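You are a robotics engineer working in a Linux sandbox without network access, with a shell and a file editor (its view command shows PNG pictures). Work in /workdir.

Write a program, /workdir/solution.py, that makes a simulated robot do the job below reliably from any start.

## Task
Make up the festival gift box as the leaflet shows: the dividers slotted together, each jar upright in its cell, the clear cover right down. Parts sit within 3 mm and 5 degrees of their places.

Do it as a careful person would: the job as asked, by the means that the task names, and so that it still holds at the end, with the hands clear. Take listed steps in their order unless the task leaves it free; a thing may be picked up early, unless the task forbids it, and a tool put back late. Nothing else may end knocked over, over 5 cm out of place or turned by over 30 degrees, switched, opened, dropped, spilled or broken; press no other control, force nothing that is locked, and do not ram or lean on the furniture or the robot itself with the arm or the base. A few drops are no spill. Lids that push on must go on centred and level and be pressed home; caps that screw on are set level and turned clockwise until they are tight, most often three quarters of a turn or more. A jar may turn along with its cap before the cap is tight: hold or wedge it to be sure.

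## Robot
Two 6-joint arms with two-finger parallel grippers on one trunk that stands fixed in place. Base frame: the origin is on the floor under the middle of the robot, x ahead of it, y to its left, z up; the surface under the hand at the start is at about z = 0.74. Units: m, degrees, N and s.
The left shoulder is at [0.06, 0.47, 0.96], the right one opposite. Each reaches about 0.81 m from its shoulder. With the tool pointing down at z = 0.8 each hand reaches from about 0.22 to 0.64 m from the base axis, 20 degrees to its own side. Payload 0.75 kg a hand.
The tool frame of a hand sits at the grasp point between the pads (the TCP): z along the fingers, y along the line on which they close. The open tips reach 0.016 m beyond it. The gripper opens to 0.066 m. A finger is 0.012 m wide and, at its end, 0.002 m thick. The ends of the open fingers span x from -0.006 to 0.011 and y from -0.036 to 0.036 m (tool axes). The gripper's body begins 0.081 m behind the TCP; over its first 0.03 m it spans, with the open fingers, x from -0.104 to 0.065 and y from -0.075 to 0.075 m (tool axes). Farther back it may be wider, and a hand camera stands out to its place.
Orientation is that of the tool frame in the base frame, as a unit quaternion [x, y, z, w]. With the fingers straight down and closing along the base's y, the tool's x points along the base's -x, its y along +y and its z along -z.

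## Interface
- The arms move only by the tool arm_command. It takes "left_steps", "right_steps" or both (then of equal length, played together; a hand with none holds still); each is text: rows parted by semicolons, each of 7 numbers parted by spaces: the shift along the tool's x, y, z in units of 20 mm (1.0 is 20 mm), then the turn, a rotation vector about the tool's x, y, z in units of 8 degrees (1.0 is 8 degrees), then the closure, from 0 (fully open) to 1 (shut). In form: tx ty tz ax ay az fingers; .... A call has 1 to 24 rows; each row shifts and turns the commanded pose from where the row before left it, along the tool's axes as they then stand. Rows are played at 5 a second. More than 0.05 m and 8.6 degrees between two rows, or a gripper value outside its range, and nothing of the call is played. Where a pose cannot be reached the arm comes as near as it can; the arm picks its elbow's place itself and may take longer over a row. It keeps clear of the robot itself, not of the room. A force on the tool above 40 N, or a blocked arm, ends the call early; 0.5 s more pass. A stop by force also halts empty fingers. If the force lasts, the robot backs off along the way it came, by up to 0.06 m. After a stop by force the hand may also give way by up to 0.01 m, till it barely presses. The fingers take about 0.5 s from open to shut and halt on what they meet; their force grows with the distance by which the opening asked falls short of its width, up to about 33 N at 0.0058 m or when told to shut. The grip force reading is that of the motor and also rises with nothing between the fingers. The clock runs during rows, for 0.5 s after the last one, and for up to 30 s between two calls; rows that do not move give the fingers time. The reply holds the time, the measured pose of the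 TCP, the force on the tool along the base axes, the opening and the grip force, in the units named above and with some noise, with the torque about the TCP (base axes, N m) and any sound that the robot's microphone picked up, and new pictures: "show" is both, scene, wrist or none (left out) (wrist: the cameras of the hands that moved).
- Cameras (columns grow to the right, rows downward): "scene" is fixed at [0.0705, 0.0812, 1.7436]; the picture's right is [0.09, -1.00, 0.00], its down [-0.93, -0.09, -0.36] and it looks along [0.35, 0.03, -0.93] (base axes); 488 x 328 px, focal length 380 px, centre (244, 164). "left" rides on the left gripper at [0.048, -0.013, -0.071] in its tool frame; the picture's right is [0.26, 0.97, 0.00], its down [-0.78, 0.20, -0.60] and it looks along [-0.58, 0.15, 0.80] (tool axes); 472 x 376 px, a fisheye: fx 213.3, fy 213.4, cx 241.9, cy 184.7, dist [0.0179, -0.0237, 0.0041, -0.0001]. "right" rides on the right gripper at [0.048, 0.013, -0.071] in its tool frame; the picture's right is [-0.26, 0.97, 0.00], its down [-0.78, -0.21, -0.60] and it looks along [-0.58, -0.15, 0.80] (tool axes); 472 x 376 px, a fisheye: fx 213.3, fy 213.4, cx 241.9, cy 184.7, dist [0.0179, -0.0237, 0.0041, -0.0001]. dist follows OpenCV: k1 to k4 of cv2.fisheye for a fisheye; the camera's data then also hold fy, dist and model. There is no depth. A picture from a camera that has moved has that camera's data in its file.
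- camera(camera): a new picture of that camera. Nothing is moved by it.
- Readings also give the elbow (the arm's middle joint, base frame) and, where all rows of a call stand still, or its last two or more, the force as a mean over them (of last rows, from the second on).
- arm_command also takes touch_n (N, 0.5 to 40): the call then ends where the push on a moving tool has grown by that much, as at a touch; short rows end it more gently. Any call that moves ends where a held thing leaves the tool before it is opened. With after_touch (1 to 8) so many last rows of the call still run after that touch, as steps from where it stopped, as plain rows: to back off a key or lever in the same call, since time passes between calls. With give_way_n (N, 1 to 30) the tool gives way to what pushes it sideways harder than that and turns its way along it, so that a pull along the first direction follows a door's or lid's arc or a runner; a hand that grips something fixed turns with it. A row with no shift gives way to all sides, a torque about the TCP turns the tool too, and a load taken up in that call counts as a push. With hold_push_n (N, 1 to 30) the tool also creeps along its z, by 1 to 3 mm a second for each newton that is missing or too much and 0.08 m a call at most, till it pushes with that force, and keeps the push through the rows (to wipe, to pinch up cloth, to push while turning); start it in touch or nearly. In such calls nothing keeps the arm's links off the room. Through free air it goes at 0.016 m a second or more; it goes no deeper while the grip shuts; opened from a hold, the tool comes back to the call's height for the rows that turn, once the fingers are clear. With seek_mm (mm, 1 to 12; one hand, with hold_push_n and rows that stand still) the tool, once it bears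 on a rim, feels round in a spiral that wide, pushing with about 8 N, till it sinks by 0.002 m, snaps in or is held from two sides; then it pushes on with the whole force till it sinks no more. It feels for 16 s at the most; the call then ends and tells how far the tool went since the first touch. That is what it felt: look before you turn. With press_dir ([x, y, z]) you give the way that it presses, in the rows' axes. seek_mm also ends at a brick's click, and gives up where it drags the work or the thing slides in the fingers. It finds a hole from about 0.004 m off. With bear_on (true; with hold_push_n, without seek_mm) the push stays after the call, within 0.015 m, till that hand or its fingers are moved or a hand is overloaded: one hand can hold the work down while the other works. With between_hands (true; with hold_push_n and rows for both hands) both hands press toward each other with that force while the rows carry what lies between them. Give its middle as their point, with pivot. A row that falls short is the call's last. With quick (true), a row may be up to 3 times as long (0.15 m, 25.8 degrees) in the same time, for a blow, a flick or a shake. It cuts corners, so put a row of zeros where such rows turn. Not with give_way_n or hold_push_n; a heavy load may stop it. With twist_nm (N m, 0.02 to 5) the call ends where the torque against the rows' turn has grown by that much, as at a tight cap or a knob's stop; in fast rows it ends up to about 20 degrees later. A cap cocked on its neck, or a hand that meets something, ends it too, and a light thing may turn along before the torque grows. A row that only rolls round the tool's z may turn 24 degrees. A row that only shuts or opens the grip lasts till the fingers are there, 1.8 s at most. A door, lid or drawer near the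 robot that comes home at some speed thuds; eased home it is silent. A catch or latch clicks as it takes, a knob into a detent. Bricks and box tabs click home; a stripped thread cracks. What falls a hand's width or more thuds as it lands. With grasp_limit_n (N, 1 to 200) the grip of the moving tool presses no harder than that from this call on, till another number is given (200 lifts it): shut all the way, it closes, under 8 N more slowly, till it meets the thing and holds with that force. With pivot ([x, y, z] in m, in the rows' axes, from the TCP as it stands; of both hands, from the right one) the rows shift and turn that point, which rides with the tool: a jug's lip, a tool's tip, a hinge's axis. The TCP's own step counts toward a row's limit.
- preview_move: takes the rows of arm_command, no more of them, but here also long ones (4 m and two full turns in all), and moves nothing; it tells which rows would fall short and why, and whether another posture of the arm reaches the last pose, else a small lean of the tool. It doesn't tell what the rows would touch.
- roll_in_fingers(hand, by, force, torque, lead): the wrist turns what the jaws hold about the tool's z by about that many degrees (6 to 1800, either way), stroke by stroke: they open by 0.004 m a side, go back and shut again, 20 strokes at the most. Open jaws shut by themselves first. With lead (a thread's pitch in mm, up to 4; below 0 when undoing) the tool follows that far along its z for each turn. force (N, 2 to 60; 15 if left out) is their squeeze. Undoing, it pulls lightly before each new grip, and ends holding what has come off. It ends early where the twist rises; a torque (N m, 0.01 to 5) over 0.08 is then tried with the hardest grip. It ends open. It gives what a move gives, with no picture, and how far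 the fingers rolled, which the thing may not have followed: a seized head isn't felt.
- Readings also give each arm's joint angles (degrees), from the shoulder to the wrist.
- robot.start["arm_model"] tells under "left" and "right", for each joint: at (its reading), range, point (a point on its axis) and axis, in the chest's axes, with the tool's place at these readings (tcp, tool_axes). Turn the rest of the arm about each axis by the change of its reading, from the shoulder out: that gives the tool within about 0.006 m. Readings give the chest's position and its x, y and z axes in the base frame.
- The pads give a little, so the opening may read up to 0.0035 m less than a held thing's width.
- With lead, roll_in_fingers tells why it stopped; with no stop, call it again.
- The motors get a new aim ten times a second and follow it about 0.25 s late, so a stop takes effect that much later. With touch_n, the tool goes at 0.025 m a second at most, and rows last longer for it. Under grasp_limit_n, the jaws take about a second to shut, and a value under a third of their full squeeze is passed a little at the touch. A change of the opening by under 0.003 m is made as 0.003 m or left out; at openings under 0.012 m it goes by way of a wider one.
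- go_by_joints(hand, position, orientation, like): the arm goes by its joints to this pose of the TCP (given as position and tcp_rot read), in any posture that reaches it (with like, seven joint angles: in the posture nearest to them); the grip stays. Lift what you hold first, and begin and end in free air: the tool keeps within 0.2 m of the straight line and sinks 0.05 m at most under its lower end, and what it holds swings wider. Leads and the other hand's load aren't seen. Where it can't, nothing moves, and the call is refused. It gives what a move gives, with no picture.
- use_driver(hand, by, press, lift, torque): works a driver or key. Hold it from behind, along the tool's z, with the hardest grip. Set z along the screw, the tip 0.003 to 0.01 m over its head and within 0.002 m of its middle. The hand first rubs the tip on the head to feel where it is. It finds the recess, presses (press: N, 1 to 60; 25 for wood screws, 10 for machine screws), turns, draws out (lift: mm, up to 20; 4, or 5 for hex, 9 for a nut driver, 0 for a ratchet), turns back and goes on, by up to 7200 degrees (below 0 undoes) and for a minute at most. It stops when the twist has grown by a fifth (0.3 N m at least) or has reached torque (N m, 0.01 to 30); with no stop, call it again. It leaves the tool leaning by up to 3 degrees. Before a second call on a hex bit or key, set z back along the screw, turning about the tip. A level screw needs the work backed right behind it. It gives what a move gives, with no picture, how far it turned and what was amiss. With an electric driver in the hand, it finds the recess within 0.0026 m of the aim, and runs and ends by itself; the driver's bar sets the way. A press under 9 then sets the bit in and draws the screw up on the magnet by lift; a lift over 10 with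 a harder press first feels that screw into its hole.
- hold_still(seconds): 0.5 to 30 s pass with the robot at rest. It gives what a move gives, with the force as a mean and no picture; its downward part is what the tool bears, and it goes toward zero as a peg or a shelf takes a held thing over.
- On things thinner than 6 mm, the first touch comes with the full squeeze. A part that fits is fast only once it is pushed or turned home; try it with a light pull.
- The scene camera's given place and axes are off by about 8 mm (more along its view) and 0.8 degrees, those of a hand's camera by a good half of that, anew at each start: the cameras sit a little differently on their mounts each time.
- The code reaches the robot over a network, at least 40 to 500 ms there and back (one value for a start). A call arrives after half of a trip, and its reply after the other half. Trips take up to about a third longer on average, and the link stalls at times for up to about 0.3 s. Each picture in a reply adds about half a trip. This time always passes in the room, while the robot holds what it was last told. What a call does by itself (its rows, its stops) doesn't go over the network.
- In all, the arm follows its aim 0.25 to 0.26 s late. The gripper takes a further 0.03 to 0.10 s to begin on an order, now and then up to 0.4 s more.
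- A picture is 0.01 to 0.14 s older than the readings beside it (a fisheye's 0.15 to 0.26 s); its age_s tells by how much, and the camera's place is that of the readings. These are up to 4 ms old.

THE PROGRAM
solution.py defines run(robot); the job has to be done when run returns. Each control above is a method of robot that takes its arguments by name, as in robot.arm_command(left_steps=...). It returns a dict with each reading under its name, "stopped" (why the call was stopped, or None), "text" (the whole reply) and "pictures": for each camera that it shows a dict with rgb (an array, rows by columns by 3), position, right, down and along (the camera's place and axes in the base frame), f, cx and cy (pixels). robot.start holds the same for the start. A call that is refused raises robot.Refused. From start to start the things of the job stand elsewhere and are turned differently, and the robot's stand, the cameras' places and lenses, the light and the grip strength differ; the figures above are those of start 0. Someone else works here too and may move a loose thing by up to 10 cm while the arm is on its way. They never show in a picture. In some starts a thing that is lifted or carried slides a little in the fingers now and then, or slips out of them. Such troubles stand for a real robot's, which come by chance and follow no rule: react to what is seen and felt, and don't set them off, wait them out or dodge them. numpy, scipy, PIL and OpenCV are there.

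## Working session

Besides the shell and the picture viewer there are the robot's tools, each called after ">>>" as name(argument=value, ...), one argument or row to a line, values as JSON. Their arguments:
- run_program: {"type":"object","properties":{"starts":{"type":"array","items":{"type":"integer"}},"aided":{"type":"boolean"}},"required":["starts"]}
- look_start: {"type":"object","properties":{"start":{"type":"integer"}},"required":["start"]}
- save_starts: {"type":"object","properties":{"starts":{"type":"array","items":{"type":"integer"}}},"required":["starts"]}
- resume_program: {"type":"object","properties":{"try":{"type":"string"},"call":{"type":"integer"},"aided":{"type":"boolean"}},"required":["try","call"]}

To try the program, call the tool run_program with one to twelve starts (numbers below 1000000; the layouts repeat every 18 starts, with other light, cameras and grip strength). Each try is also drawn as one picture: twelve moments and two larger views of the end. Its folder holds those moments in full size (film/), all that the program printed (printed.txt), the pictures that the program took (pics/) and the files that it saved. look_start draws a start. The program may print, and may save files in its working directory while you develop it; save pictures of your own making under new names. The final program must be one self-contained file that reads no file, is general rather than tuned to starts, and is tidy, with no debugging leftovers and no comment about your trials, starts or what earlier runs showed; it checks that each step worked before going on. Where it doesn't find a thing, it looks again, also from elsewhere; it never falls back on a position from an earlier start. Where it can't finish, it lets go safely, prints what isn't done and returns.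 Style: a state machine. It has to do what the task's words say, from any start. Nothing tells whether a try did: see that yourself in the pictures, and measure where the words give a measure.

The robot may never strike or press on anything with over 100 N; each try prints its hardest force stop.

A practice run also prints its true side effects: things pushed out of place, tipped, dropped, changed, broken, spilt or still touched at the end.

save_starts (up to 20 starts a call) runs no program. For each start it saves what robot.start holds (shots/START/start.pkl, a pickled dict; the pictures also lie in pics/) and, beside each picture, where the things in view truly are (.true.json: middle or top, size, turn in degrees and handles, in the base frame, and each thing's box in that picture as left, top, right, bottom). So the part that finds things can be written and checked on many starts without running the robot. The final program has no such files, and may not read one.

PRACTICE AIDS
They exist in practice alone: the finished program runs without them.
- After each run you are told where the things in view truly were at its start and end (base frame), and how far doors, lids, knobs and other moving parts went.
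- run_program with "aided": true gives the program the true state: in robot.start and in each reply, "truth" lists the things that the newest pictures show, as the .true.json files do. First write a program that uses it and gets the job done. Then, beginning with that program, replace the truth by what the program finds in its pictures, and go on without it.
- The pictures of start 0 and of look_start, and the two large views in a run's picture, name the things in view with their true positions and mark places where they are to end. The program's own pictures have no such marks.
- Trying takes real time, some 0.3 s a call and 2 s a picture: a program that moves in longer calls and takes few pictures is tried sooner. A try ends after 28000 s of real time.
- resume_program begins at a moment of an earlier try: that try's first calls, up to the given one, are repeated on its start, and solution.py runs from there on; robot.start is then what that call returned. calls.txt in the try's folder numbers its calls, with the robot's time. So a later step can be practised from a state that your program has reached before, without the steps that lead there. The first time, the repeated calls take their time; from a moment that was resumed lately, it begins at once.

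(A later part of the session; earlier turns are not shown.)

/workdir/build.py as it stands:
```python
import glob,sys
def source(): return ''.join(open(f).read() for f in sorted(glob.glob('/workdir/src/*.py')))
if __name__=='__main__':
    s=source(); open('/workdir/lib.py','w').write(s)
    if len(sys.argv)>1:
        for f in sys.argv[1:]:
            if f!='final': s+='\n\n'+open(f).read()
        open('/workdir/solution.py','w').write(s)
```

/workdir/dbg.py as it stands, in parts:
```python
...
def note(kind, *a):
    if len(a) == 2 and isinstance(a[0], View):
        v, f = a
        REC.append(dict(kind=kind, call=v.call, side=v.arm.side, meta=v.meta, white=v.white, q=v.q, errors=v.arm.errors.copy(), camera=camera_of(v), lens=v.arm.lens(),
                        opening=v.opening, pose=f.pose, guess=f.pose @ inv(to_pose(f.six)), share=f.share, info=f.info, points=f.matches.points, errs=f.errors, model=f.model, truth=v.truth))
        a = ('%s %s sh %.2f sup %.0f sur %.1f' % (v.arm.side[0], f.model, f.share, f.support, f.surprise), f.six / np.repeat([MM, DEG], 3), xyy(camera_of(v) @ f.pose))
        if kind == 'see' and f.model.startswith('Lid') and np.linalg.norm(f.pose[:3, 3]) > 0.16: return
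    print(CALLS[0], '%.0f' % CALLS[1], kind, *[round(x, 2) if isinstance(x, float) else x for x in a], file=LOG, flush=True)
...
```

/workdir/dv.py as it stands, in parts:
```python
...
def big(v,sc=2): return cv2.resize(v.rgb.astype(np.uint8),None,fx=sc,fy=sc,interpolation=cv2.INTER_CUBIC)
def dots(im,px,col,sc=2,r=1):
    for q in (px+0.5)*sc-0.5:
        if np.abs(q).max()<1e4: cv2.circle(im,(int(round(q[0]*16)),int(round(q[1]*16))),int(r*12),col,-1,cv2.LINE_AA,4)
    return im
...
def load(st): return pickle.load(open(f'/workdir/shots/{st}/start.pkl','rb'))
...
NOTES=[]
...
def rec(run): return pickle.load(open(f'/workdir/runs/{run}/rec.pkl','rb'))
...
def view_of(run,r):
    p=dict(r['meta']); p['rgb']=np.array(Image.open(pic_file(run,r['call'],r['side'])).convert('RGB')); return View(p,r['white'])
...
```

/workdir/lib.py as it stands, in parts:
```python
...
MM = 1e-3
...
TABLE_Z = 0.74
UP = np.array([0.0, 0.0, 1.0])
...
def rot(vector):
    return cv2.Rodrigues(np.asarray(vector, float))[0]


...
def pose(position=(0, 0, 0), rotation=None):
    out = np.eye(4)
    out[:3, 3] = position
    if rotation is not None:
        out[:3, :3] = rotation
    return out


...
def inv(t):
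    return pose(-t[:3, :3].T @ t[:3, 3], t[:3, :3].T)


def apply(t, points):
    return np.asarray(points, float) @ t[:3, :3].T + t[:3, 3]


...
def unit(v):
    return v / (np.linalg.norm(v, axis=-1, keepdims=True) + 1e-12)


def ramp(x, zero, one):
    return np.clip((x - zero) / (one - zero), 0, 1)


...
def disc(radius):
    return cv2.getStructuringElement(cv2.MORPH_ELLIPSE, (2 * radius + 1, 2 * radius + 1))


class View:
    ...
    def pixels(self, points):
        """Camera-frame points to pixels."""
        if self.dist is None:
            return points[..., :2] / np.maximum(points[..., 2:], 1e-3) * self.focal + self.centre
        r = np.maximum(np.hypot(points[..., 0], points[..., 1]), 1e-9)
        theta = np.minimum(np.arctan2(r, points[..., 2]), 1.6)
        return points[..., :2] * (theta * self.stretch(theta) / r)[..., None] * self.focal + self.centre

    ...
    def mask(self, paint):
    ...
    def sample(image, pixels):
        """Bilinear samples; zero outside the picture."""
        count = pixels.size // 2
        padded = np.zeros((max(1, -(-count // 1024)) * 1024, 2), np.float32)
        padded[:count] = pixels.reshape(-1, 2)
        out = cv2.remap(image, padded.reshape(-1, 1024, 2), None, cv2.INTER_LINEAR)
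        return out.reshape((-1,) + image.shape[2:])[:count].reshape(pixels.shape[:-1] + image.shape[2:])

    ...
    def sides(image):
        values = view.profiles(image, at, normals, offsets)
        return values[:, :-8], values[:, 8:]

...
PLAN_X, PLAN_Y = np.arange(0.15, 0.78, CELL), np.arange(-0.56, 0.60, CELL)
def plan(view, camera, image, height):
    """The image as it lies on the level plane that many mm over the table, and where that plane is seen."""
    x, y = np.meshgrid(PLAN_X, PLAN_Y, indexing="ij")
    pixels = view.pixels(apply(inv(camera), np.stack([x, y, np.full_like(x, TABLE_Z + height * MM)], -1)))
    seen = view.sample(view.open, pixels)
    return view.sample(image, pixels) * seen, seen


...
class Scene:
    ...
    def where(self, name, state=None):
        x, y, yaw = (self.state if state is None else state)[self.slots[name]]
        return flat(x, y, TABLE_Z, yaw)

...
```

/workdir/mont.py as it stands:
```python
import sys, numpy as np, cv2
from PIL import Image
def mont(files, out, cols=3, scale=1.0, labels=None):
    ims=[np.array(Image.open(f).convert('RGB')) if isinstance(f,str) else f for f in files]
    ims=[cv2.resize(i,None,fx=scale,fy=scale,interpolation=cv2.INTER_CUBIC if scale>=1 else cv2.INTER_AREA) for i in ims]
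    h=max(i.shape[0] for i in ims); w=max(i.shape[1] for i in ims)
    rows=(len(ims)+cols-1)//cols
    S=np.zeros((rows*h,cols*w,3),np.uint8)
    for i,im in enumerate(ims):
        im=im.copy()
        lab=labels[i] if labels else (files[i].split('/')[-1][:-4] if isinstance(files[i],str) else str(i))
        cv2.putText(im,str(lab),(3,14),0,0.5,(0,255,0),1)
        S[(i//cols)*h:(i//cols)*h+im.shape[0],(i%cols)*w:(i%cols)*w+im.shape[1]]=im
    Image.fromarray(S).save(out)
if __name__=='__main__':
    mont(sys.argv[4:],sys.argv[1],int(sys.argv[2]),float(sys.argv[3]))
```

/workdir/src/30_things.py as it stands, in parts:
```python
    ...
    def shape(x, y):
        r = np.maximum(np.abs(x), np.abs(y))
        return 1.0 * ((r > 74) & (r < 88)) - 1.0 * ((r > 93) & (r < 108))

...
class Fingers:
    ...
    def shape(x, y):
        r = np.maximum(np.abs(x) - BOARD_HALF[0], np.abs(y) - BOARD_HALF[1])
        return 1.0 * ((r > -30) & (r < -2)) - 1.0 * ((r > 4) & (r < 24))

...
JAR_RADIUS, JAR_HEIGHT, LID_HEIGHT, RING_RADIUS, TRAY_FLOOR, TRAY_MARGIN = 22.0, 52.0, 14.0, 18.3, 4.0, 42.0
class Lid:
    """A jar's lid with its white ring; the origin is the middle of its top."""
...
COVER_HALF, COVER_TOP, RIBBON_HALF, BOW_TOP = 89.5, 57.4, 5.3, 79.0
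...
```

View /workdir/runs/022_start204/film.png

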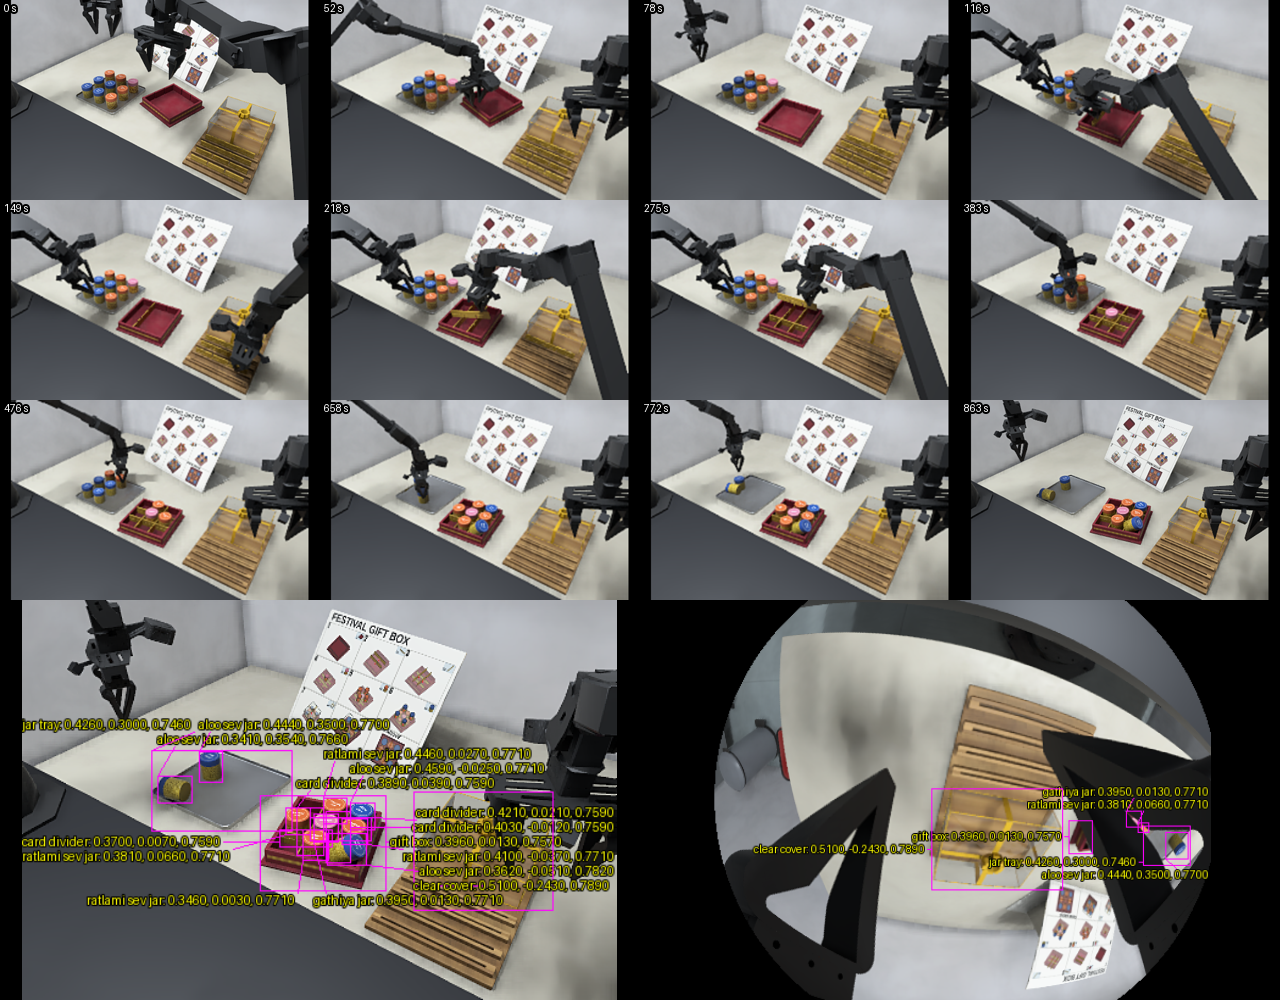

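```bash
cd /workdir && cat src/10_geometry.py src/20_view.py
```

```text
import itertools

import cv2
import numpy as np
from scipy.spatial.transform import Rotation

MM = 1e-3
DEG = np.pi / 180
TABLE_Z = 0.74
UP = np.array([0.0, 0.0, 1.0])


# ---------------------------------------------------------------- poses

def rot(vector):
    return cv2.Rodrigues(np.asarray(vector, float))[0]


def rotvec(matrix):
    return Rotation.from_matrix(matrix).as_rotvec()


def pose(position=(0, 0, 0), rotation=None):
    out = np.eye(4)
    out[:3, 3] = position
    if rotation is not None:
        out[:3, :3] = rotation
    return out


def flat(x, y, z=0.0, yaw=0.0):
    """A level pose."""
    return pose((x, y, z), rot(UP * yaw))


def raised(t, height):
    return pose(UP * height * MM) @ t


def inv(t):
    return pose(-t[:3, :3].T @ t[:3, 3], t[:3, :3].T)


def apply(t, points):
    return np.asarray(points, float) @ t[:3, :3].T + t[:3, 3]


def to_pose(six):
    return pose(six[:3], rot(six[3:]))


def to_six(t):
    return np.r_[t[:3, 3], rotvec(t[:3, :3])]


def yaw_of(t):
    return np.arctan2(t[1, 0], t[0, 0])


def wrap(angle, period=2 * np.pi):
    return (angle + period / 2) % period - period / 2


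def unit(v):
    return v / (np.linalg.norm(v, axis=-1, keepdims=True) + 1e-12)


def ramp(x, zero, one):
    return np.clip((x - zero) / (one - zero), 0, 1)


def hand_down(heading=0.0, lean=0.0):
    """Fingers down with the camera looking towards heading; lean brings the wrist to the camera's side."""
    return rot(UP * heading) @ np.diag([-1.0, 1.0, -1.0]) @ rot([0, -lean, 0])


# ---------------------------------------------------------------- pictures

# Hue (degrees, in log chromaticity against the table's colour), its half width, and the saturation range.
PAINTS = {
    "red": (11, 17, 0.22, 9.0),
    "pink": (33, 14, 0.25, 0.9),
    "orange": (-33, 14, 0.40, 9.0),
    "wood": (-60, 24, 0.16, 9.0),
    "gold": (-82, 14, 0.42, 9.0),
    "card": (-63, 34, 0.28, 9.0),
    "blue": (122, 24, 0.28, 9.0),
}


def disc(radius):
    return cv2.getStructuringElement(cv2.MORPH_ELLIPSE, (2 * radius + 1, 2 * radius + 1))


class View:
    """One picture with its lens and soft colour masks."""

    def __init__(self, picture, white=None):
        self.rgb = picture["rgb"].astype(np.float32)
        self.height, self.width = self.rgb.shape[:2]
        self.focal = np.array([picture["f"], picture.get("fy", picture["f"])])
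        self.centre = np.array([picture["cx"], picture["cy"]]) - 0.5
        self.dist = picture.get("dist")
        u, _, vt = np.linalg.svd(np.array([picture["right"], picture["down"], picture["along"]]).T)
        self.read_pose = pose(picture["position"], u @ vt)
        self.soft = cv2.GaussianBlur(self.rgb, (0, 0), 0.6)
        self.white = self.table_colour() if white is None else white
        log = np.log((self.soft + 4) / (self.white + 4))
        a, b = log[..., 0] - log[..., 1], log[..., 2] - log[..., 1]
        self.hue, self.saturation = np.degrees(np.arctan2(b, a)), np.hypot(a, b)
        self.value = (self.soft / self.white).max(-1)
        self.paleness = (self.soft / self.white).min(-1).astype(np.float32)
        self.yellowness = (-a - b).astype(np.float32)
        self.masks = {}
        self.open = self.unhidden()

    def pixels(self, points):
        """Camera-frame points to pixels."""
        if self.dist is None:
            return points[..., :2] / np.maximum(points[..., 2:], 1e-3) * self.focal + self.centre
        r = np.maximum(np.hypot(points[..., 0], points[..., 1]), 1e-9)
        theta = np.minimum(np.arctan2(r, points[..., 2]), 1.6)
        return points[..., :2] * (theta * self.stretch(theta) / r)[..., None] * self.focal + self.centre

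    def rays(self, pixels):
        m = (np.asarray(pixels, float) - self.centre) / self.focal
        if self.dist is None:
            return unit(np.concatenate([m, np.ones_like(m[..., :1])], -1))
        theta = radius = np.maximum(np.linalg.norm(m, axis=-1), 1e-9)
        for _ in range(6):
            theta = radius / self.stretch(theta)
        return np.concatenate([m * (np.sin(theta) / radius)[..., None], np.cos(theta)[..., None]], -1)

    def stretch(self, theta):
        k, t2 = self.dist, theta * theta
        return 1 + t2 * (k[0] + t2 * (k[1] + t2 * (k[2] + t2 * k[3])))

    def grid(self):
        return np.stack(np.meshgrid(np.arange(self.width), np.arange(self.height)), -1)

    def table_colour(self):
        """The commonest bright, nearly grey colour where the table should be."""
        rays = self.rays(self.grid()[::3, ::3]) @ self.read_pose[:3, :3].T
        eye = self.read_pose[:3, 3]
        spots = eye + rays * ((TABLE_Z - eye[2]) / np.minimum(rays[..., 2], -1e-3))[..., None]
        colours = self.soft[::3, ::3][(np.abs(spots[..., 0] - 0.47) < 0.17) & (np.abs(spots[..., 1]) < 0.55)]
        colours = colours[np.ptp(colours, axis=1) < 0.3 * colours[:, 1]]
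        colours = colours[colours[:, 1] > 0.65 * np.percentile(colours[:, 1], 90)]
        return np.median(colours, axis=0)

    def unhidden(self):
        """1 where the picture shows the room, 0 on the black fingers and outside the lens' circle."""
        if self.dist is None:
            return np.ones(self.rgb.shape[:2], np.float32)
        grid = self.grid()
        dark = (self.value < 0.42) & (self.saturation < 0.3) | (self.value < 0.06)
        dark &= grid[..., 1] > 95
        dark = cv2.morphologyEx(dark.astype(np.uint8), cv2.MORPH_OPEN, np.ones((3, 3), np.uint8))
        outside = np.linalg.norm(grid - np.array([self.width, self.height]) / 2, axis=-1) > 0.478 * self.width
        return (1 - np.maximum(dark, outside)).astype(np.float32)

    def mask(self, paint):
        if paint not in self.masks:
            hue, spread, low, high = PAINTS[paint]
            mask = (ramp(np.abs(wrap(self.hue - hue, 360)), spread + 4, spread - 4)
                    * ramp(self.saturation, 0.7 * low, 1.3 * low)
                    * (self.saturation < high) * (self.value > 0.06)).astype(np.float32)
            if paint == "red":
                # The gold band round the box counts as box.
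                closed = cv2.morphologyEx(mask, cv2.MORPH_CLOSE, disc(9))
                mask = np.maximum(mask, closed * ramp(self.saturation, 0.2, 0.3)).astype(np.float32)
            self.masks[paint] = mask
        return self.masks[paint]

    @staticmethod
    def sample(image, pixels):
        """Bilinear samples; zero outside the picture."""
        count = pixels.size // 2
        padded = np.zeros((max(1, -(-count // 1024)) * 1024, 2), np.float32)
        padded[:count] = pixels.reshape(-1, 2)
        out = cv2.remap(image, padded.reshape(-1, 1024, 2), None, cv2.INTER_LINEAR)
        return out.reshape((-1,) + image.shape[2:])[:count].reshape(pixels.shape[:-1] + image.shape[2:])

    def across(self, points, tangents):
        """Pixels of camera-frame points, and the picture's normals to their tangents."""
        at = self.pixels(points)
        along = unit(self.pixels(points + 1e-4 * tangents) - at)
        return at, np.c_[-along[:, 1], along[:, 0]]

    def profiles(self, image, at, normals, offsets):
        along = np.c_[normals[:, 1], -normals[:, 0]][:, None]
        line = at[:, None] + offsets[None, :, None] * normals[:, None]
        return sum(self.sample(image, line + k * along) for k in (-1, 0, 1)) / 3


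# ---------------------------------------------------------------- fitting models to edges

def best_peaks(strength, merit, offsets, reach):
    """For each profile the sub-pixel offset of its best peak, and whether it has one."""
    peak = np.zeros(strength.shape, bool)
    peak[:, 1:-1] = (strength[:, 1:-1] >= strength[:, :-2]) & (strength[:, 1:-1] > strength[:, 2:])
    score = peak * merit * (np.abs(offsets) <= reach) * np.exp(-0.5 * (offsets / (0.7 * reach)) ** 2)
    rows, k = np.arange(len(score)), np.clip(score.argmax(1), 1, len(offsets) - 2)
    a, b, c = strength[rows, k - 1], strength[rows, k], strength[rows, k + 1]
    step = offsets[1] - offsets[0]
    return offsets[k] + step / 2 * (a - c) / np.minimum(a - 2 * b + c, -1e-6), score[rows, k] > 0


def find_steps(view, at, normals, reach, suits, clear=True):
    """Looks along the normals for colour steps. suits(sides) rates each place, where sides(image) gives
    the image's values just before and just behind it."""
    offsets = np.arange(-np.ceil(reach) - 3, np.ceil(reach) + 3.1, 0.5)
    colour = view.profiles(view.rgb, at, normals, offsets)
    slope = np.linalg.norm(colour[:, 2:] - colour[:, :-2], axis=-1)
    slope = (slope[:, 2:-4] + 2 * slope[:, 3:-3] + slope[:, 4:-2]) / 4

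    def sides(image):
        values = view.profiles(image, at, normals, offsets)
        return values[:, :-8], values[:, 8:]

    merit = np.sqrt(slope) * (slope > 3.5) * suits(sides)
    if clear:
        merit *= np.minimum(*sides(view.open)) > 0.7
    return best_peaks(slope, merit, offsets[4:-4], reach)


def find_lines(view, image, at, normals, reach, half_width, least):
    """Looks along the normals for thin bright lines of the image."""
    gap = int(round(2 * half_width))
    offsets = np.arange(-np.ceil(reach) - 1 - gap / 2, np.ceil(reach) + 1.1 + gap / 2, 0.5)
    values = view.profiles(image, at, normals, offsets)
    middle, before, behind = values[:, gap:-gap], values[:, :-2 * gap], values[:, 2 * gap:]
    height = middle - np.maximum(before, behind)
    seen = view.profiles(view.open, at, normals, offsets)
    merit = np.sqrt(np.maximum(height, 0)) * (height > least)
    merit *= np.minimum(seen[:, :-2 * gap], seen[:, 2 * gap:]) > 0.7
    return best_peaks(2 * middle - before - behind, merit, offsets[gap:-gap], reach)


class Matches:
    """Model points with the picture's edges that were found for them."""

    def __init__(self, view, points, at, normals, found, weights=1.0):
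        shifts, good = found
        self.expected = int((view.sample(view.open, at) > 0.9).sum())
        self.points, self.normals = points[good], normals[good]
        self.targets = at[good] + shifts[good, None] * normals[good]
        self.weights = (weights * np.ones(len(points)))[good]

    def __add__(self, other):
        for name in ("points", "normals", "targets", "weights"):
            setattr(self, name, np.concatenate([getattr(self, name), getattr(other, name)]))
        self.expected += other.expected
        return self

    def keep(self, which):
        self.expected *= which.mean() if len(which) else 1
        for name in ("points", "normals", "targets", "weights"):
            setattr(self, name, getattr(self, name)[which])
        return self

    def residuals(self, view, t):
        return ((view.pixels(apply(t, self.points)) - self.targets) * self.normals).sum(1)


class Fit:
    """A model's pose in the camera's frame, refined from a guess with a covariance.

    Corrections are shifts and turns in the model's own frame. `info` is what the picture alone tells."""

    def __init__(self, view, model, guess, covariance, reaches, start=None):
        prior = np.linalg.inv(covariance)
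        self.six = np.zeros(6) if start is None else np.array(start, float)
        for reach in reaches:
            matches = model.match(view, guess @ to_pose(self.six), reach)
            scale = max(0.35, reach / 5)
            for _ in range(4):
                error = matches.residuals(view, guess @ to_pose(self.six))
                slopes = np.stack([matches.residuals(view, guess @ to_pose(self.six + step)) - error
                                   for step in np.eye(6) * 1e-6], 1) / 1e-6
                weights = matches.weights / (1 + (error / scale) ** 2) / (2.5 * scale) ** 2
                self.info = slopes.T @ (slopes * weights[:, None])
                self.pull = self.info @ self.six - slopes.T @ (weights * error)
                self.six = np.linalg.solve(self.info + prior, self.pull)
        self.pose = guess @ to_pose(self.six)
        self.matches = matches
        self.errors = matches.residuals(view, self.pose)
        self.support = float(np.exp(-0.5 * (self.errors / 0.7) ** 2).sum())
        self.share = self.support / max(matches.expected, 1)
        self.surprise = float(self.six @ prior @ self.six)


def best_fit(view, model, guess, covariance, reaches, tries=1):
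    """The best supported of several fits that begin at different places around the guess."""
    spread = np.linalg.cholesky(covariance)
    starts = np.random.RandomState(0).randn(tries, 6) @ spread.T * 0.8
    starts[0] = 0
    fits = [Fit(view, model, guess, covariance, reaches, start) for start in starts]
    return max(fits, key=lambda fit: fit.support - fit.surprise)


def spread(*sigmas, about=(0, 0, 0)):
    """A covariance from three sigmas in mm and three in degrees, for turns about that point."""
    lever = np.eye(6)
    lever[:3, 3:] = np.cross(about, np.eye(3)).T
    return lever @ np.diag((np.array(sigmas, float) * np.repeat([MM, DEG], 3)) ** 2) @ lever.T


class Solid:
    """Blocks (low corner, high corner in mm, paint) whose visible edges are fitted to pictures.

    Blocks without paint only hide things."""

    def __init__(self, blocks, spacing=4.0):
        corners = np.array([block[:2] for block in blocks], float)
        self.low, self.high = corners.min(1) * MM, corners.max(1) * MM
        self.paints = np.array([block[2] for block in blocks] + [""])
        samples = []
        for low, high, paint in zip(self.low, self.high, self.paints):
            for axis in range(3 if paint else 0):
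                count = int(np.ceil((high[axis] - low[axis]) / MM / spacing))
                count = count if count > 2 else count + 1
                for a in (low, high):
                    for b in (low, high):
                        row = np.zeros((count, 4))
                        row[:, axis] = np.linspace(low[axis], high[axis], count + 2)[1:-1]
                        row[:, (axis + 1) % 3], row[:, (axis + 2) % 3] = a[(axis + 1) % 3], b[(axis + 2) % 3]
                        row[:, 3] = axis
                        samples.append(row)
        samples = np.unique(np.vstack(samples).round(6), axis=0)
        self.points, self.tangents = samples[:, :3], np.eye(3)[samples[:, 3].astype(int)]

    def cast(self, eye, rays):
        """Distance, paint and face axis of the first block that each ray meets."""
        inverse = (1 / np.where(np.abs(rays) < 1e-9, 1e-9, rays)).astype(np.float32).T[:, :, None]
        a = (self.low - eye).astype(np.float32).T[:, None] * inverse
        b = (self.high - eye).astype(np.float32).T[:, None] * inverse
        enter = np.minimum(a, b)
        first = enter.max(0)
        first[(first > np.maximum(a, b).min(0)) | (first < 0)] = 9
        rows, block = np.arange(len(rays)), first.argmin(1)
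        distance = first[rows, block]
        return distance, np.where(distance < 9, block, -1), enter[:, rows, block].argmax(0)

    def match(self, view, t, reach):
        every = slice(None, None, 2 if reach > 4 else 1)
        points, tangents = self.points[every], self.tangents[every]
        at, normals = view.across(apply(t, points), tangents @ t[:3, :3].T)
        eye = inv(t)[:3, 3]
        distance = np.linalg.norm(points - eye, axis=1)
        keep = (np.abs(at - view.centre) < view.centre + reach).all(1)
        keep[keep] = self.cast(eye, unit(points[keep] - eye))[0] > distance[keep] - 0.3 * MM
        points, at, normals, distance = points[keep], at[keep], normals[keep], distance[keep]
        (da, ba, fa), (db, bb, fb) = (self.cast(eye, view.rays(at + k * normals) @ t[:3, :3]) for k in (-1.2, 1.2))
        pa, pb = self.paints[ba], self.paints[bb]
        outline = pa != pb
        top_a = (fa == 2) & ((fb != 2) | (da < db - 8 * MM))
        top_b = (fb == 2) & ((fa != 2) | (db < da - 8 * MM))
        keep = outline | (top_a ^ top_b) & (pa != "") & (reach <= 8)
        keep &= np.minimum(da, db) > distance - 6 * MM
        keep &= ~((ba >= 0) & (pa == "") & (da < db)) & ~((bb >= 0) & (pb == "") & (db < da))
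        front = np.where(pa == "", pb, np.where(pb == "", pa, np.where(da < db, pa, pb)))
        sign = np.where(outline, np.where(front == pa, 1, -1), np.where(top_a, 1, -1))[keep, None]
        weights = np.where(points[:, 2] > self.low[:, 2].min() + 7 * MM, 1.0, np.where(outline, 0.6, 0.15))[keep]
        outline, front = outline[keep, None], front[keep]

        def suits(sides):
            light_a, light_b = sides(view.value)
            merit = np.zeros(light_a.shape, np.float32)
            for paint in set(front):
                a, b = sides(view.mask(paint))
                rating = np.where(outline, ramp(sign * (a - b), 0.2, 0.7),
                                  (sign * (light_a - light_b) > 0.02) * ramp(np.minimum(a, b), 0.2, 0.6))
                merit += rating * (front == paint)[:, None]
            return merit

        found = find_steps(view, at[keep], normals[keep], reach, suits)
        return Matches(view, points[keep], at[keep], normals[keep], found, weights)


class Screened:
    """A model of which only those points count that a solid (with its pose in the camera's frame) leaves in view."""

    def __init__(self, model, solid, place):
        self.model, self.solid, self.back = model, solid, inv(place)

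    def match(self, view, t, reach):
        matches = self.model.match(view, t, reach)
        rays = apply(self.back @ t, matches.points) - UP * 2 * MM - self.back[:3, 3]
        return matches.keep(self.solid.cast(self.back[:3, 3], unit(rays))[0] > np.linalg.norm(rays, axis=1) - MM)
```

```bash
cd /workdir && sed -n '/^JAR_RADIUS/,/^COVER/p' src/30_things.py; cat skip.py test_putback.py; python3 - <<'E'
import pickle,numpy as np
d=pickle.load(open('/workdir/shots/0/start.pkl','rb')); print(d['arm_model']['left']['range'])
R=pickle.load(open('/workdir/runs/022_start204/rec.pkl','rb'))
print([t for t in R[-1]['truth'] if 'aloo' in t['name']] if isinstance(R[-1]['truth'],list) else R[-1]['truth'])
print(sorted({r['call'] for r in R if 385<r['call']<425}))
E
```

```text
JAR_RADIUS, JAR_HEIGHT, LID_HEIGHT, RING_RADIUS, TRAY_FLOOR, TRAY_MARGIN = 22.0, 52.0, 14.0, 18.3, 4.0, 42.0


class Lid:
    """A jar's lid with its white ring; the origin is the middle of its top."""

    def __init__(self, paint):
        self.paint = paint
        angles = np.arange(48) * 2 * np.pi / 48
        self.outward = np.c_[np.cos(angles), np.sin(angles), np.zeros(48)]
        self.tangents = np.cross(UP, self.outward)

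    def match(self, view, t, reach):
        def suits(sides):
            inside, outside = sides(view.mask(self.paint))
            return ramp(inside - outside, 0.2, 0.7)

        eye, tangents = inv(t)[:3, 3], self.tangents @ t[:3, :3].T
        near = self.outward @ eye > JAR_RADIUS * MM
        points = (self.outward * JAR_RADIUS - UP * np.where(near, LID_HEIGHT, 0.5)[:, None]) * MM
        at, normals = view.across(apply(t, points), tangents)
        matches = Matches(view, points, at, normals, find_steps(view, at, normals, reach, suits), 0.3)
        if reach <= 5:
            points = self.outward * RING_RADIUS * MM
            at, normals = view.across(apply(t, points), tangents)
            half_width = np.clip(1.1 * MM * view.focal[0] / np.linalg.norm(eye), 1.5, 3.5)
            found = find_lines(view, view.paleness, at, normals, reach, half_width, 0.02)
            matches += Matches(view, points, at, normals, found)
        return matches


class Packed:
    """The box together with the lids (paint, place in the box) of the jars that stand in it."""

    def __init__(self, box, lids):
        self.box, self.lids = box, lids

    def match(self, view, t, reach):
        matches = self.box.match(view, t, reach)
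        for paint, point in self.lids:
            lid = Lid(paint).match(view, t @ pose(point), reach)
            lid.points, lid.weights = lid.points + point, 0.3 * lid.weights
            matches += lid
        return matches


def search_lids(view, camera, height):
    """Paints and rough places of the lids whose tops are about that many mm over the table."""
    axis = np.arange(-13, 14) * CELL / MM
    radius = np.hypot(*np.meshgrid(axis, axis))
    inside, around = 1.0 * (radius < 19), 1.0 * ((radius > 26) & (radius < 31))
    kernel = (inside / inside.sum() - 0.5 * around / around.sum()).astype(np.float32) / 1.5
    lids = []
    for paint in ("pink", "orange", "blue"):
        mask = cv2.morphologyEx(view.mask(paint), cv2.MORPH_CLOSE, disc(2))
        scores = cv2.filter2D(footprint(view, camera, mask, (height - 9, height)), -1, kernel)
        for _ in range(6):
            _, score, _, (j, i) = cv2.minMaxLoc(scores)
            if score < 0.45:
                break
            lids.append((score, paint, np.array([PLAN_X[i], PLAN_Y[j], TABLE_Z + height * MM])))
            cv2.circle(scores, (j, i), 15, 0, -1)
    return [lid[1:] for lid in sorted(lids, key=lambda lid: -lid[0])]


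COVER_HALF, COVER_TOP, RIBBON_HALF, BOW_TOP = 89.5, 57.4, 5.3, 79.0
_init = Job.__init__
def init(s, robot):
    _init(s, robot); s.seated = [0, 1, 2, 3]
Job.__init__ = init
DONE = set()
def wrap_state(name, count):
    old = getattr(Job, name)
    def state(s):
        key = (name, s.load.number)
        if key not in DONE and (s.load.number in count):
            DONE.add(key); s.hover(pose(UP * 75 * MM), 5); note('PUTBACK', name); return s.put_back
        return old(s)
    state.__name__ = name; setattr(Job, name, state)
wrap_state('seat_divider', (0, 1, 2, 3)); wrap_state('seat_jar', (0,)); wrap_state('seat_cover', (None,))
_seat = Job.seat_jar
def seat_jar(s):
    if s.load.number in (2, 4, 6, 8) and ('drop', s.load.number) not in DONE:
        DONE.add(('drop', s.load.number)); arm = s.load.arm
        arm.rise(50); arm.grip(60); note('TESTDROP'); raise Trouble('test drop')
    return _seat(s)
Job.seat_jar = seat_jar
[[-175.0, 175.0], [-104.0, 70.0], [0.0, 0.0], [2.0, 178.0], [-175.0, 175.0], [-105.0, 126.0], [-175.0, 175.0]]
[{'name': 'aloo sev jar', 'centre': [0.459, -0.025, 0.771], 'size': [0.045, 0.045, 0.052], 'yaw': -110.0, 'tilt': 0, 'foot_top_z': [0.745, 0.797]}, {'name': 'aloo sev jar', 'centre': [0.341, 0.354, 0.766], 'size': [0.045, 0.045, 0.052], 'yaw': 11.0, 'tilt': 90, 'foot_top_z': [0.739, 0.793]}, {'name': 'aloo sev jar', 'centre': [0.362, -0.051, 0.782], 'size': [0.045, 0.045, 0.052], 'yaw': -117.0, 'tilt': 50, 'foot_top_z': [0.742, 0.822]}, {'name': 'aloo sev jar', 'centre': [0.444, 0.35, 0.77], 'size': [0.045, 0.045, 0.052], 'yaw': 85.0, 'tilt': 0, 'foot_top_z': [0.744, 0.796]}]
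[386, 393, 395, 397, 399, 401, 405, 407, 409, 413, 420]
```

```bash
cd /workdir && python3 - <<'E'
from dv import *
for run in ('017_start13','017_start5'):
    R=rec(run)
    for r in R[::-1]:
        t=[t for t in (r['truth'] or []) if t.get('tilt',0)>5]
        if t: print(run,r['call'],t); break
    print(sorted({r['call'] for r in R if any(t.get('tilt',0)>5 for t in (r['truth'] or []))}))
R=rec('022_start204'); print(sorted({r['call'] for r in R if any(t.get('tilt',0)>5 for t in (r['truth'] or []))}))
ims=[]
for c in (393,395,397,401,514,521):
    r=[r for r in R if r['call']==c]
    if r: ims.append(big(view_of('022_start204',r[0]),1))
mont(ims,'v/a.png',3,1)
E
```

```text
017_start13 907 [{'name': 'card divider', 'centre': [0.378, 0.03, 0.759], 'size': [0.163, 0.003, 0.028], 'yaw': -90.0, 'tilt': 180, 'foot_top_z': [0.745, 0.773]}, {'name': 'card divider', 'centre': [0.325, 0.029, 0.759], 'size': [0.163, 0.003, 0.028], 'yaw': -90.0, 'tilt': 180, 'foot_top_z': [0.745, 0.773]}]
[0, 2, 4, 6, 9, 11, 13, 15, 17, 19, 25, 28, 31, 34, 41, 42, 52, 54, 56, 58, 63, 64, 68, 69, 73, 74, 79, 80, 82, 83, 85, 86, 88, 89, 92, 95, 99, 101, 105, 107, 109, 112, 117, 118, 125, 127, 129, 132, 137, 138, 140, 141, 146, 147, 152, 153, 158, 159, 161, 162, 164, 165, 167, 168, 171, 174, 177, 179, 183, 184, 191, 193, 195, 198, 202, 203, 207, 208, 214, 215, 218, 219, 221, 222, 224, 225, 227, 228, 231, 233, 235, 237, 241, 242, 250, 252, 254, 256, 260, 261, 263, 264, 268, 269, 272, 273, 275, 276, 278, 279, 281, 282, 330, 335, 360, 363, 367, 369, 371, 374, 379, 382, 385, 387, 390, 398, 400, 402, 404, 406, 409, 413, 415, 417, 421, 424, 426, 428, 430, 435, 440, 442, 446, 450, 453, 456, 458, 461, 469, 471, 473, 475, 477, 479, 483, 487, 489, 494, 497, 499, 502, 504, 509, 515, 517, 520, 526, 529, 531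, 533, 535, 543, 545, 547, 549, 551, 553, 558, 562, 564, 568, 571, 574, 576, 580, 584, 588, 590, 594, 597, 599, 601, 603, 611, 613, 615, 617, 619, 621, 624, 626, 628, 630, 632, 635, 637, 639, 641, 643, 646, 648, 652, 654, 656, 658, 661, 663, 665, 667, 669, 672, 674, 676, 678, 680, 683, 685, 689, 691, 693, 695, 698, 700, 702, 704, 706, 709, 711, 713, 715, 717, 720, 722, 726, 728, 730, 732, 735, 737, 739, 741, 743, 746, 748, 750, 752, 754, 757, 759, 763, 765, 767, 769, 772, 774, 776, 778, 780, 783, 785, 787, 789, 791, 794, 796, 800, 802, 804, 806, 809, 811, 813, 815, 817, 820, 822, 824, 826, 828, 831, 833, 837, 839, 841, 843, 846, 848, 850, 852, 854, 857, 859, 861, 863, 865, 868, 870, 874, 876, 878, 880, 883, 885, 887, 889, 891, 894, 896, 898, 900, 902, 905, 907]
017_start5 890 [{'name': 'card divider', 'centre': [0.435, 0.036, 0.759], 'size': [0.163, 0.003, 0.028], 'yaw': -82.0, 'tilt': 180, 'foot_top_z': [0.745, 0.773]}, {'name': 'card divider', 'centre': [0.383, 0.029, 0.759], 'size': [0.163, 0.003, 0.028], 'yaw': -82.0, 'tilt': 180, 'foot_top_z': [0.745, 0.773]}, {'name': 'aloo sev jar', 'centre': [0.45, 0.599, 0.022], 'size': [0.045, 0.045, 0.052], 'yaw': 65.0, 'tilt': 90, 'foot_top_z': [-0.008, 0.053]}]
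[0, 2, 5, 7, 9, 13, 15, 17, 19, 25, 32, 35, 38, 41, 47, 48, 58, 60, 62, 67, 73, 74, 78, 79, 85, 86, 89, 90, 92, 93, 95, 96, 98, 99, 102, 105, 109, 111, 115, 117, 119, 124, 129, 130, 137, 139, 141, 143, 149, 150, 152, 153, 160, 161, 164, 165, 167, 168, 170, 171, 173, 174, 177, 180, 182, 184, 188, 189, 196, 198, 200, 203, 207, 208, 210, 211, 214, 215, 219, 220, 224, 225, 227, 228, 230, 231, 233, 234, 237, 239, 241, 243, 247, 248, 258, 260, 263, 266, 270, 271, 275, 276, 280, 281, 285, 286, 288, 289, 291, 292, 294, 295, 339, 342, 344, 346, 348, 352, 357, 359, 362, 365, 368, 370, 372, 374, 382, 384, 386, 388, 390, 392, 396, 401, 403, 406, 409, 412, 414, 416, 418, 423, 426, 428, 431, 434, 437, 440, 443, 451, 453, 455, 457, 459, 461, 466, 471, 473, 476, 479, 481, 483, 485, 490, 492, 494, 497, 504, 507, 509, 511, 513, 521, 523, 525, 527, 529, 531, 536, 540, 542, 548, 551, 554, 556, 558, 562, 567, 569, 576, 579, 581, 583, 586, 594, 596, 598, 600, 602, 604, 607, 609, 611, 613, 615, 618, 620, 622, 624, 626, 629, 631, 635, 637, 639, 641, 644, 646, 648, 650, 652, 655, 657, 659, 661, 663, 666, 668, 672, 674, 676, 678, 681, 683, 685, 687, 689, 692, 694, 696, 698, 700, 703, 705, 709, 711, 713, 715, 718, 720, 722, 724, 726, 729, 731, 733, 735, 737, 740, 742, 746, 748, 750, 752, 755, 757, 759, 761, 763, 766, 768, 770, 772, 774, 777, 779, 783, 785, 787, 789, 792, 794, 796, 798, 800, 803, 805, 807, 809, 811, 814, 816, 820, 822, 824, 826, 829, 831, 833, 835, 837, 840, 842, 844, 846, 848, 851, 853, 857, 859, 861, 863, 866, 868, 870, 872, 874, 877, 879, 881, 883, 885, 888, 890]
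[0, 2, 5, 7, 9, 12, 14, 16, 18, 22, 29, 32, 34, 36, 43, 44, 46, 47, 54, 55, 58, 59, 61, 62, 64, 65, 67, 68, 71, 74, 76, 80, 86, 87, 89, 90, 97, 98, 102, 103, 105, 106, 108, 109, 111, 112, 115, 118, 120, 122, 128, 129, 131, 132, 137, 138, 142, 143, 145, 146, 148, 149, 151, 152, 155, 157, 159, 162, 168, 169, 171, 172, 176, 177, 181, 182, 184, 185, 187, 188, 190, 191, 219, 222, 224, 226, 229, 232, 236, 239, 241, 243, 245, 249, 252, 254, 257, 260, 262, 264, 267, 271, 275, 277, 283, 286, 292, 296, 299, 301, 303, 306, 311, 314, 316, 323, 326, 329, 332, 334, 339, 343, 345, 348, 353, 356, 358, 360, 362, 367, 371, 373, 377, 380, 382, 384, 386, 393, 395, 397, 399, 401, 405, 407, 409, 413, 420, 426, 432, 434, 439, 445, 447, 457, 463, 466, 474, 476, 479, 482, 489, 495, 498, 501, 507, 509, 512, 522]
```

View /workdir/v/a.png

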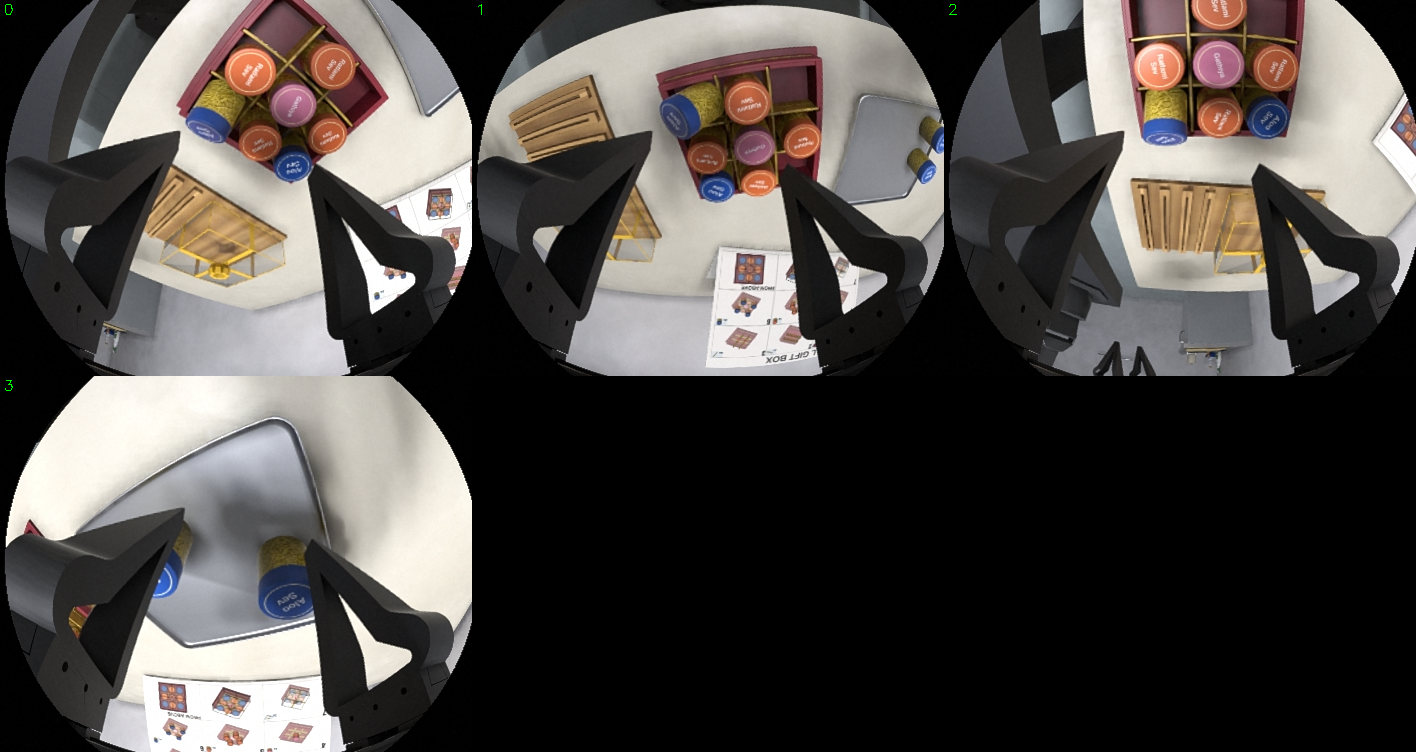

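```bash
cd /workdir && python3 - <<'E'
p='src/30_things.py'; s=open(p).read()
new='''class FallenJar:
    """Finds a jar that stands or lies anyhow, by laying its coloured surface over pictures from several sides."""

    def __init__(self, paint, standing):
        self.paint, self.standing, self.pictures = paint, standing, []
        outward = Lid(paint).outward[::2]
        parts = [(outward * JAR_RADIUS - UP * depth, outward, 4) for depth in np.arange(2, JAR_HEIGHT, 4)]
        parts += [(outward * radius - UP * depth, 0 * outward + UP * side, 4 * radius / JAR_RADIUS)
                  for radius in (4, 8, 12, 16, 20) for depth, side in ((0, 1), (JAR_HEIGHT, -1))]
        self.points = np.vstack([points for points, _, _ in parts]) * MM
        self.normals = np.vstack([normals * area for _, normals, area in parts])
        self.on_lid = self.points[:, 2] > -LID_HEIGHT * MM

    def add(self, view, camera):
        """Takes in a picture, less the fingers and the jars that are known to stand."""
        free = view.open.copy()
        for top in self.standing:
            hull = cv2.convexHull(view.pixels(apply(inv(camera), top + 1.1 * self.points + UP * MM)).astype(np.int32))
            cv2.fillConvexPoly(free, hull, 0)
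        lid, body = (cv2.morphologyEx(view.mask(paint), cv2.MORPH_CLOSE, disc(2)) for paint in (self.paint, "card"))
        signs = np.dstack([2 * lid - 1, body * (1 - lid) - 0.5 - 0.5 * lid])
        self.pictures.append((view, camera, signs * free[..., None]))

    def rate(self, tops, axes):
        """For each guess how well it covers the jar's colours, and what it would get if they were all as it expects."""
        across = unit(np.cross(axes, [0.6, 0.8, 0]))
        frames = np.stack([across, np.cross(axes, across), axes], 1)
        points, normals = tops[:, None] + self.points @ frames, self.normals @ frames
        scores, best = 0, 0
        for view, camera, signs in self.pictures:
            rays = camera[:3, 3] - points
            areas = np.maximum((rays * normals).sum(-1), 0) / np.linalg.norm(rays, axis=-1) ** 3
            found = view.sample(signs, view.pixels(apply(inv(camera), points)))
            scores = scores + (areas * np.where(self.on_lid, found[..., 0], found[..., 1])).sum(1)
            best = best + areas @ np.where(self.on_lid, 1, 0.5)
        return scores - best * ramp(TABLE_Z - points[..., 2].min(1), 2 * MM, 20 * MM), best

    def refine(self, middle, axis, doubt, swing):
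        """Share and pose of the best guess with the lid's middle within about `doubt` mm and its axis within `swing`."""
        random, mean = np.random.RandomState(0), np.r_[middle, axis]
        covariance = np.diag(np.repeat([doubt * MM, swing], 3) ** 2)
        for _ in range(12):
            guesses = random.multivariate_normal(mean, covariance, 200)
            axes = guesses[:, 3:] = unit(guesses[:, 3:])
            scores, best = self.rate(guesses[:, :3] + axes * LID_HEIGHT / 2 * MM, axes)
            chosen = np.argsort(-scores)[:25]
            mean, covariance = guesses[chosen].mean(0), 0.3 * covariance + np.cov(guesses[chosen].T)
        axis = unit(mean[3:])
        tilt = rot(unit(np.cross(UP, axis)) * np.arccos(axis[2]))
        return (scores / best)[chosen].mean(), pose(mean[:3] + axis * LID_HEIGHT / 2 * MM, tilt)

    def search(self):
        """The pose of the jar's top, or None."""
        heights = np.arange(20, 110, 10)
        votes = np.array([sum(plan(view, camera, signs[..., 0].copy(), height)[0] for view, camera, signs in self.pictures)
                          for height in heights])
        votes = np.array([cv2.GaussianBlur(layer, (0, 0), 3) for layer in votes])
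        finds = []
        for _ in range(3):
            k, i, j = np.unravel_index(votes.argmax(), votes.shape)
            finds.append(self.refine([PLAN_X[i], PLAN_Y[j], TABLE_Z + heights[k] * MM], UP / 2, 10, 1))
            votes[:, max(i - 12, 0):i + 12, max(j - 12, 0):j + 12] = -9
        share, place = max(finds, key=lambda find: find[0])
        note("fallen", [round(f[0], 2) for f in finds], place[:3, 3] / MM, place[:3, 2])
        return place if share > 0.3 else None


COVER_HALF, COVER_TOP'''
s=s.replace("COVER_HALF, COVER_TOP",new,1); open(p,'w').write(s)
E
python3 build.py; cat > fj.py <<'E'
from dv import *
def overlay(F,place,sc=1.5):
    ims=[]
    for v,cam,signs in F.pictures:
        im=big(v,sc); P=apply(place,F.points); N=F.normals@place[:3,:3].T; vis=((cam[:3,3]-P)*N).sum(1)>0
        px=v.pixels(apply(inv(cam),P)); c=px.mean(0)*sc
        dots(im,px[vis&F.on_lid][::2],(0,255,0),sc,0.7); dots(im,px[vis&~F.on_lid][::2],(0,255,255),sc,0.7)
        sg=cv2.resize(np.dstack([signs[...,0]*0.5+0.5,np.clip(signs[...,1]+0.5,0,1),signs[...,0]*0])*255,None,fx=sc,fy=sc).astype(np.uint8)
        x,y=int(np.clip(c[0]-110,0,im.shape[1]-220)),int(np.clip(c[1]-110,0,im.shape[0]-220))
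        ims+= [np.vstack([im[y:y+220,x:x+220],sg[y:y+220,x:x+220]])]
    return ims
def test(run,calls,paint):
    R=rec(run); rs=[[r for r in R if r['call']==c][-1] for c in calls]
    T={tuple(t['centre']):t for r in rs for t in r['truth'] if 'jar' in t['name'] and 'tray' not in t['name']}
    st=[np.array(t['centre'])+UP*0.026 for t in T.values() if t['tilt']<3]
    F=FallenJar(paint,st)
    for r in rs: F.add(view_of(run,r),r['camera'])
    t0=time.time(); p=F.search(); print(NOTES[-1],'%.1fs'%(time.time()-t0))
    if p is not None: print(' centre',apply(p,[0,0,-0.026])*1000,'tilt',np.degrees(np.arccos(p[2,2])))
    print(' true',[(t['centre'],t['tilt']) for t in T.values() if t['tilt']>=3])
    return overlay(F,p) if p is not None else []
if __name__=='__main__':
    ims=test('022_start204',(393,395,397),'blue')
    test('022_start204',(393,395,397),'pink'); test('022_start204',(393,395,397),'orange')
    mont(ims,'v/a.png',3,1)
E
python3 fj.py
```

```text
('fallen', [np.float64(0.81), np.float64(0.81), np.float64(0.0)], array([324.06, -38.2 , 801.47]), array([ 0.08, -0.65,  0.75])) 1.3s
 centre [322.08 -21.23 781.87] tilt 41.060796951176506
 true [([0.319, -0.02, 0.782], 41)]
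('fallen', [np.float64(0.42), np.float64(0.0), np.float64(0.0)], array([354.57,   2.4 , 781.34]), array([ 0.93, -0.06, -0.37])) 1.3s
 centre [330.44   3.93 790.9 ] tilt 111.56869153688088
 true [([0.319, -0.02, 0.782], 41)]
('fallen', [np.float64(0.08), np.float64(0.05), np.float64(0.34)], array([356.81,  -6.12, 769.59]), array([ 0.93, -0.12, -0.35])) 1.2s
 centre [332.6   -3.13 778.58] tilt 110.24182982410561
 true [([0.319, -0.02, 0.782], 41)]
```

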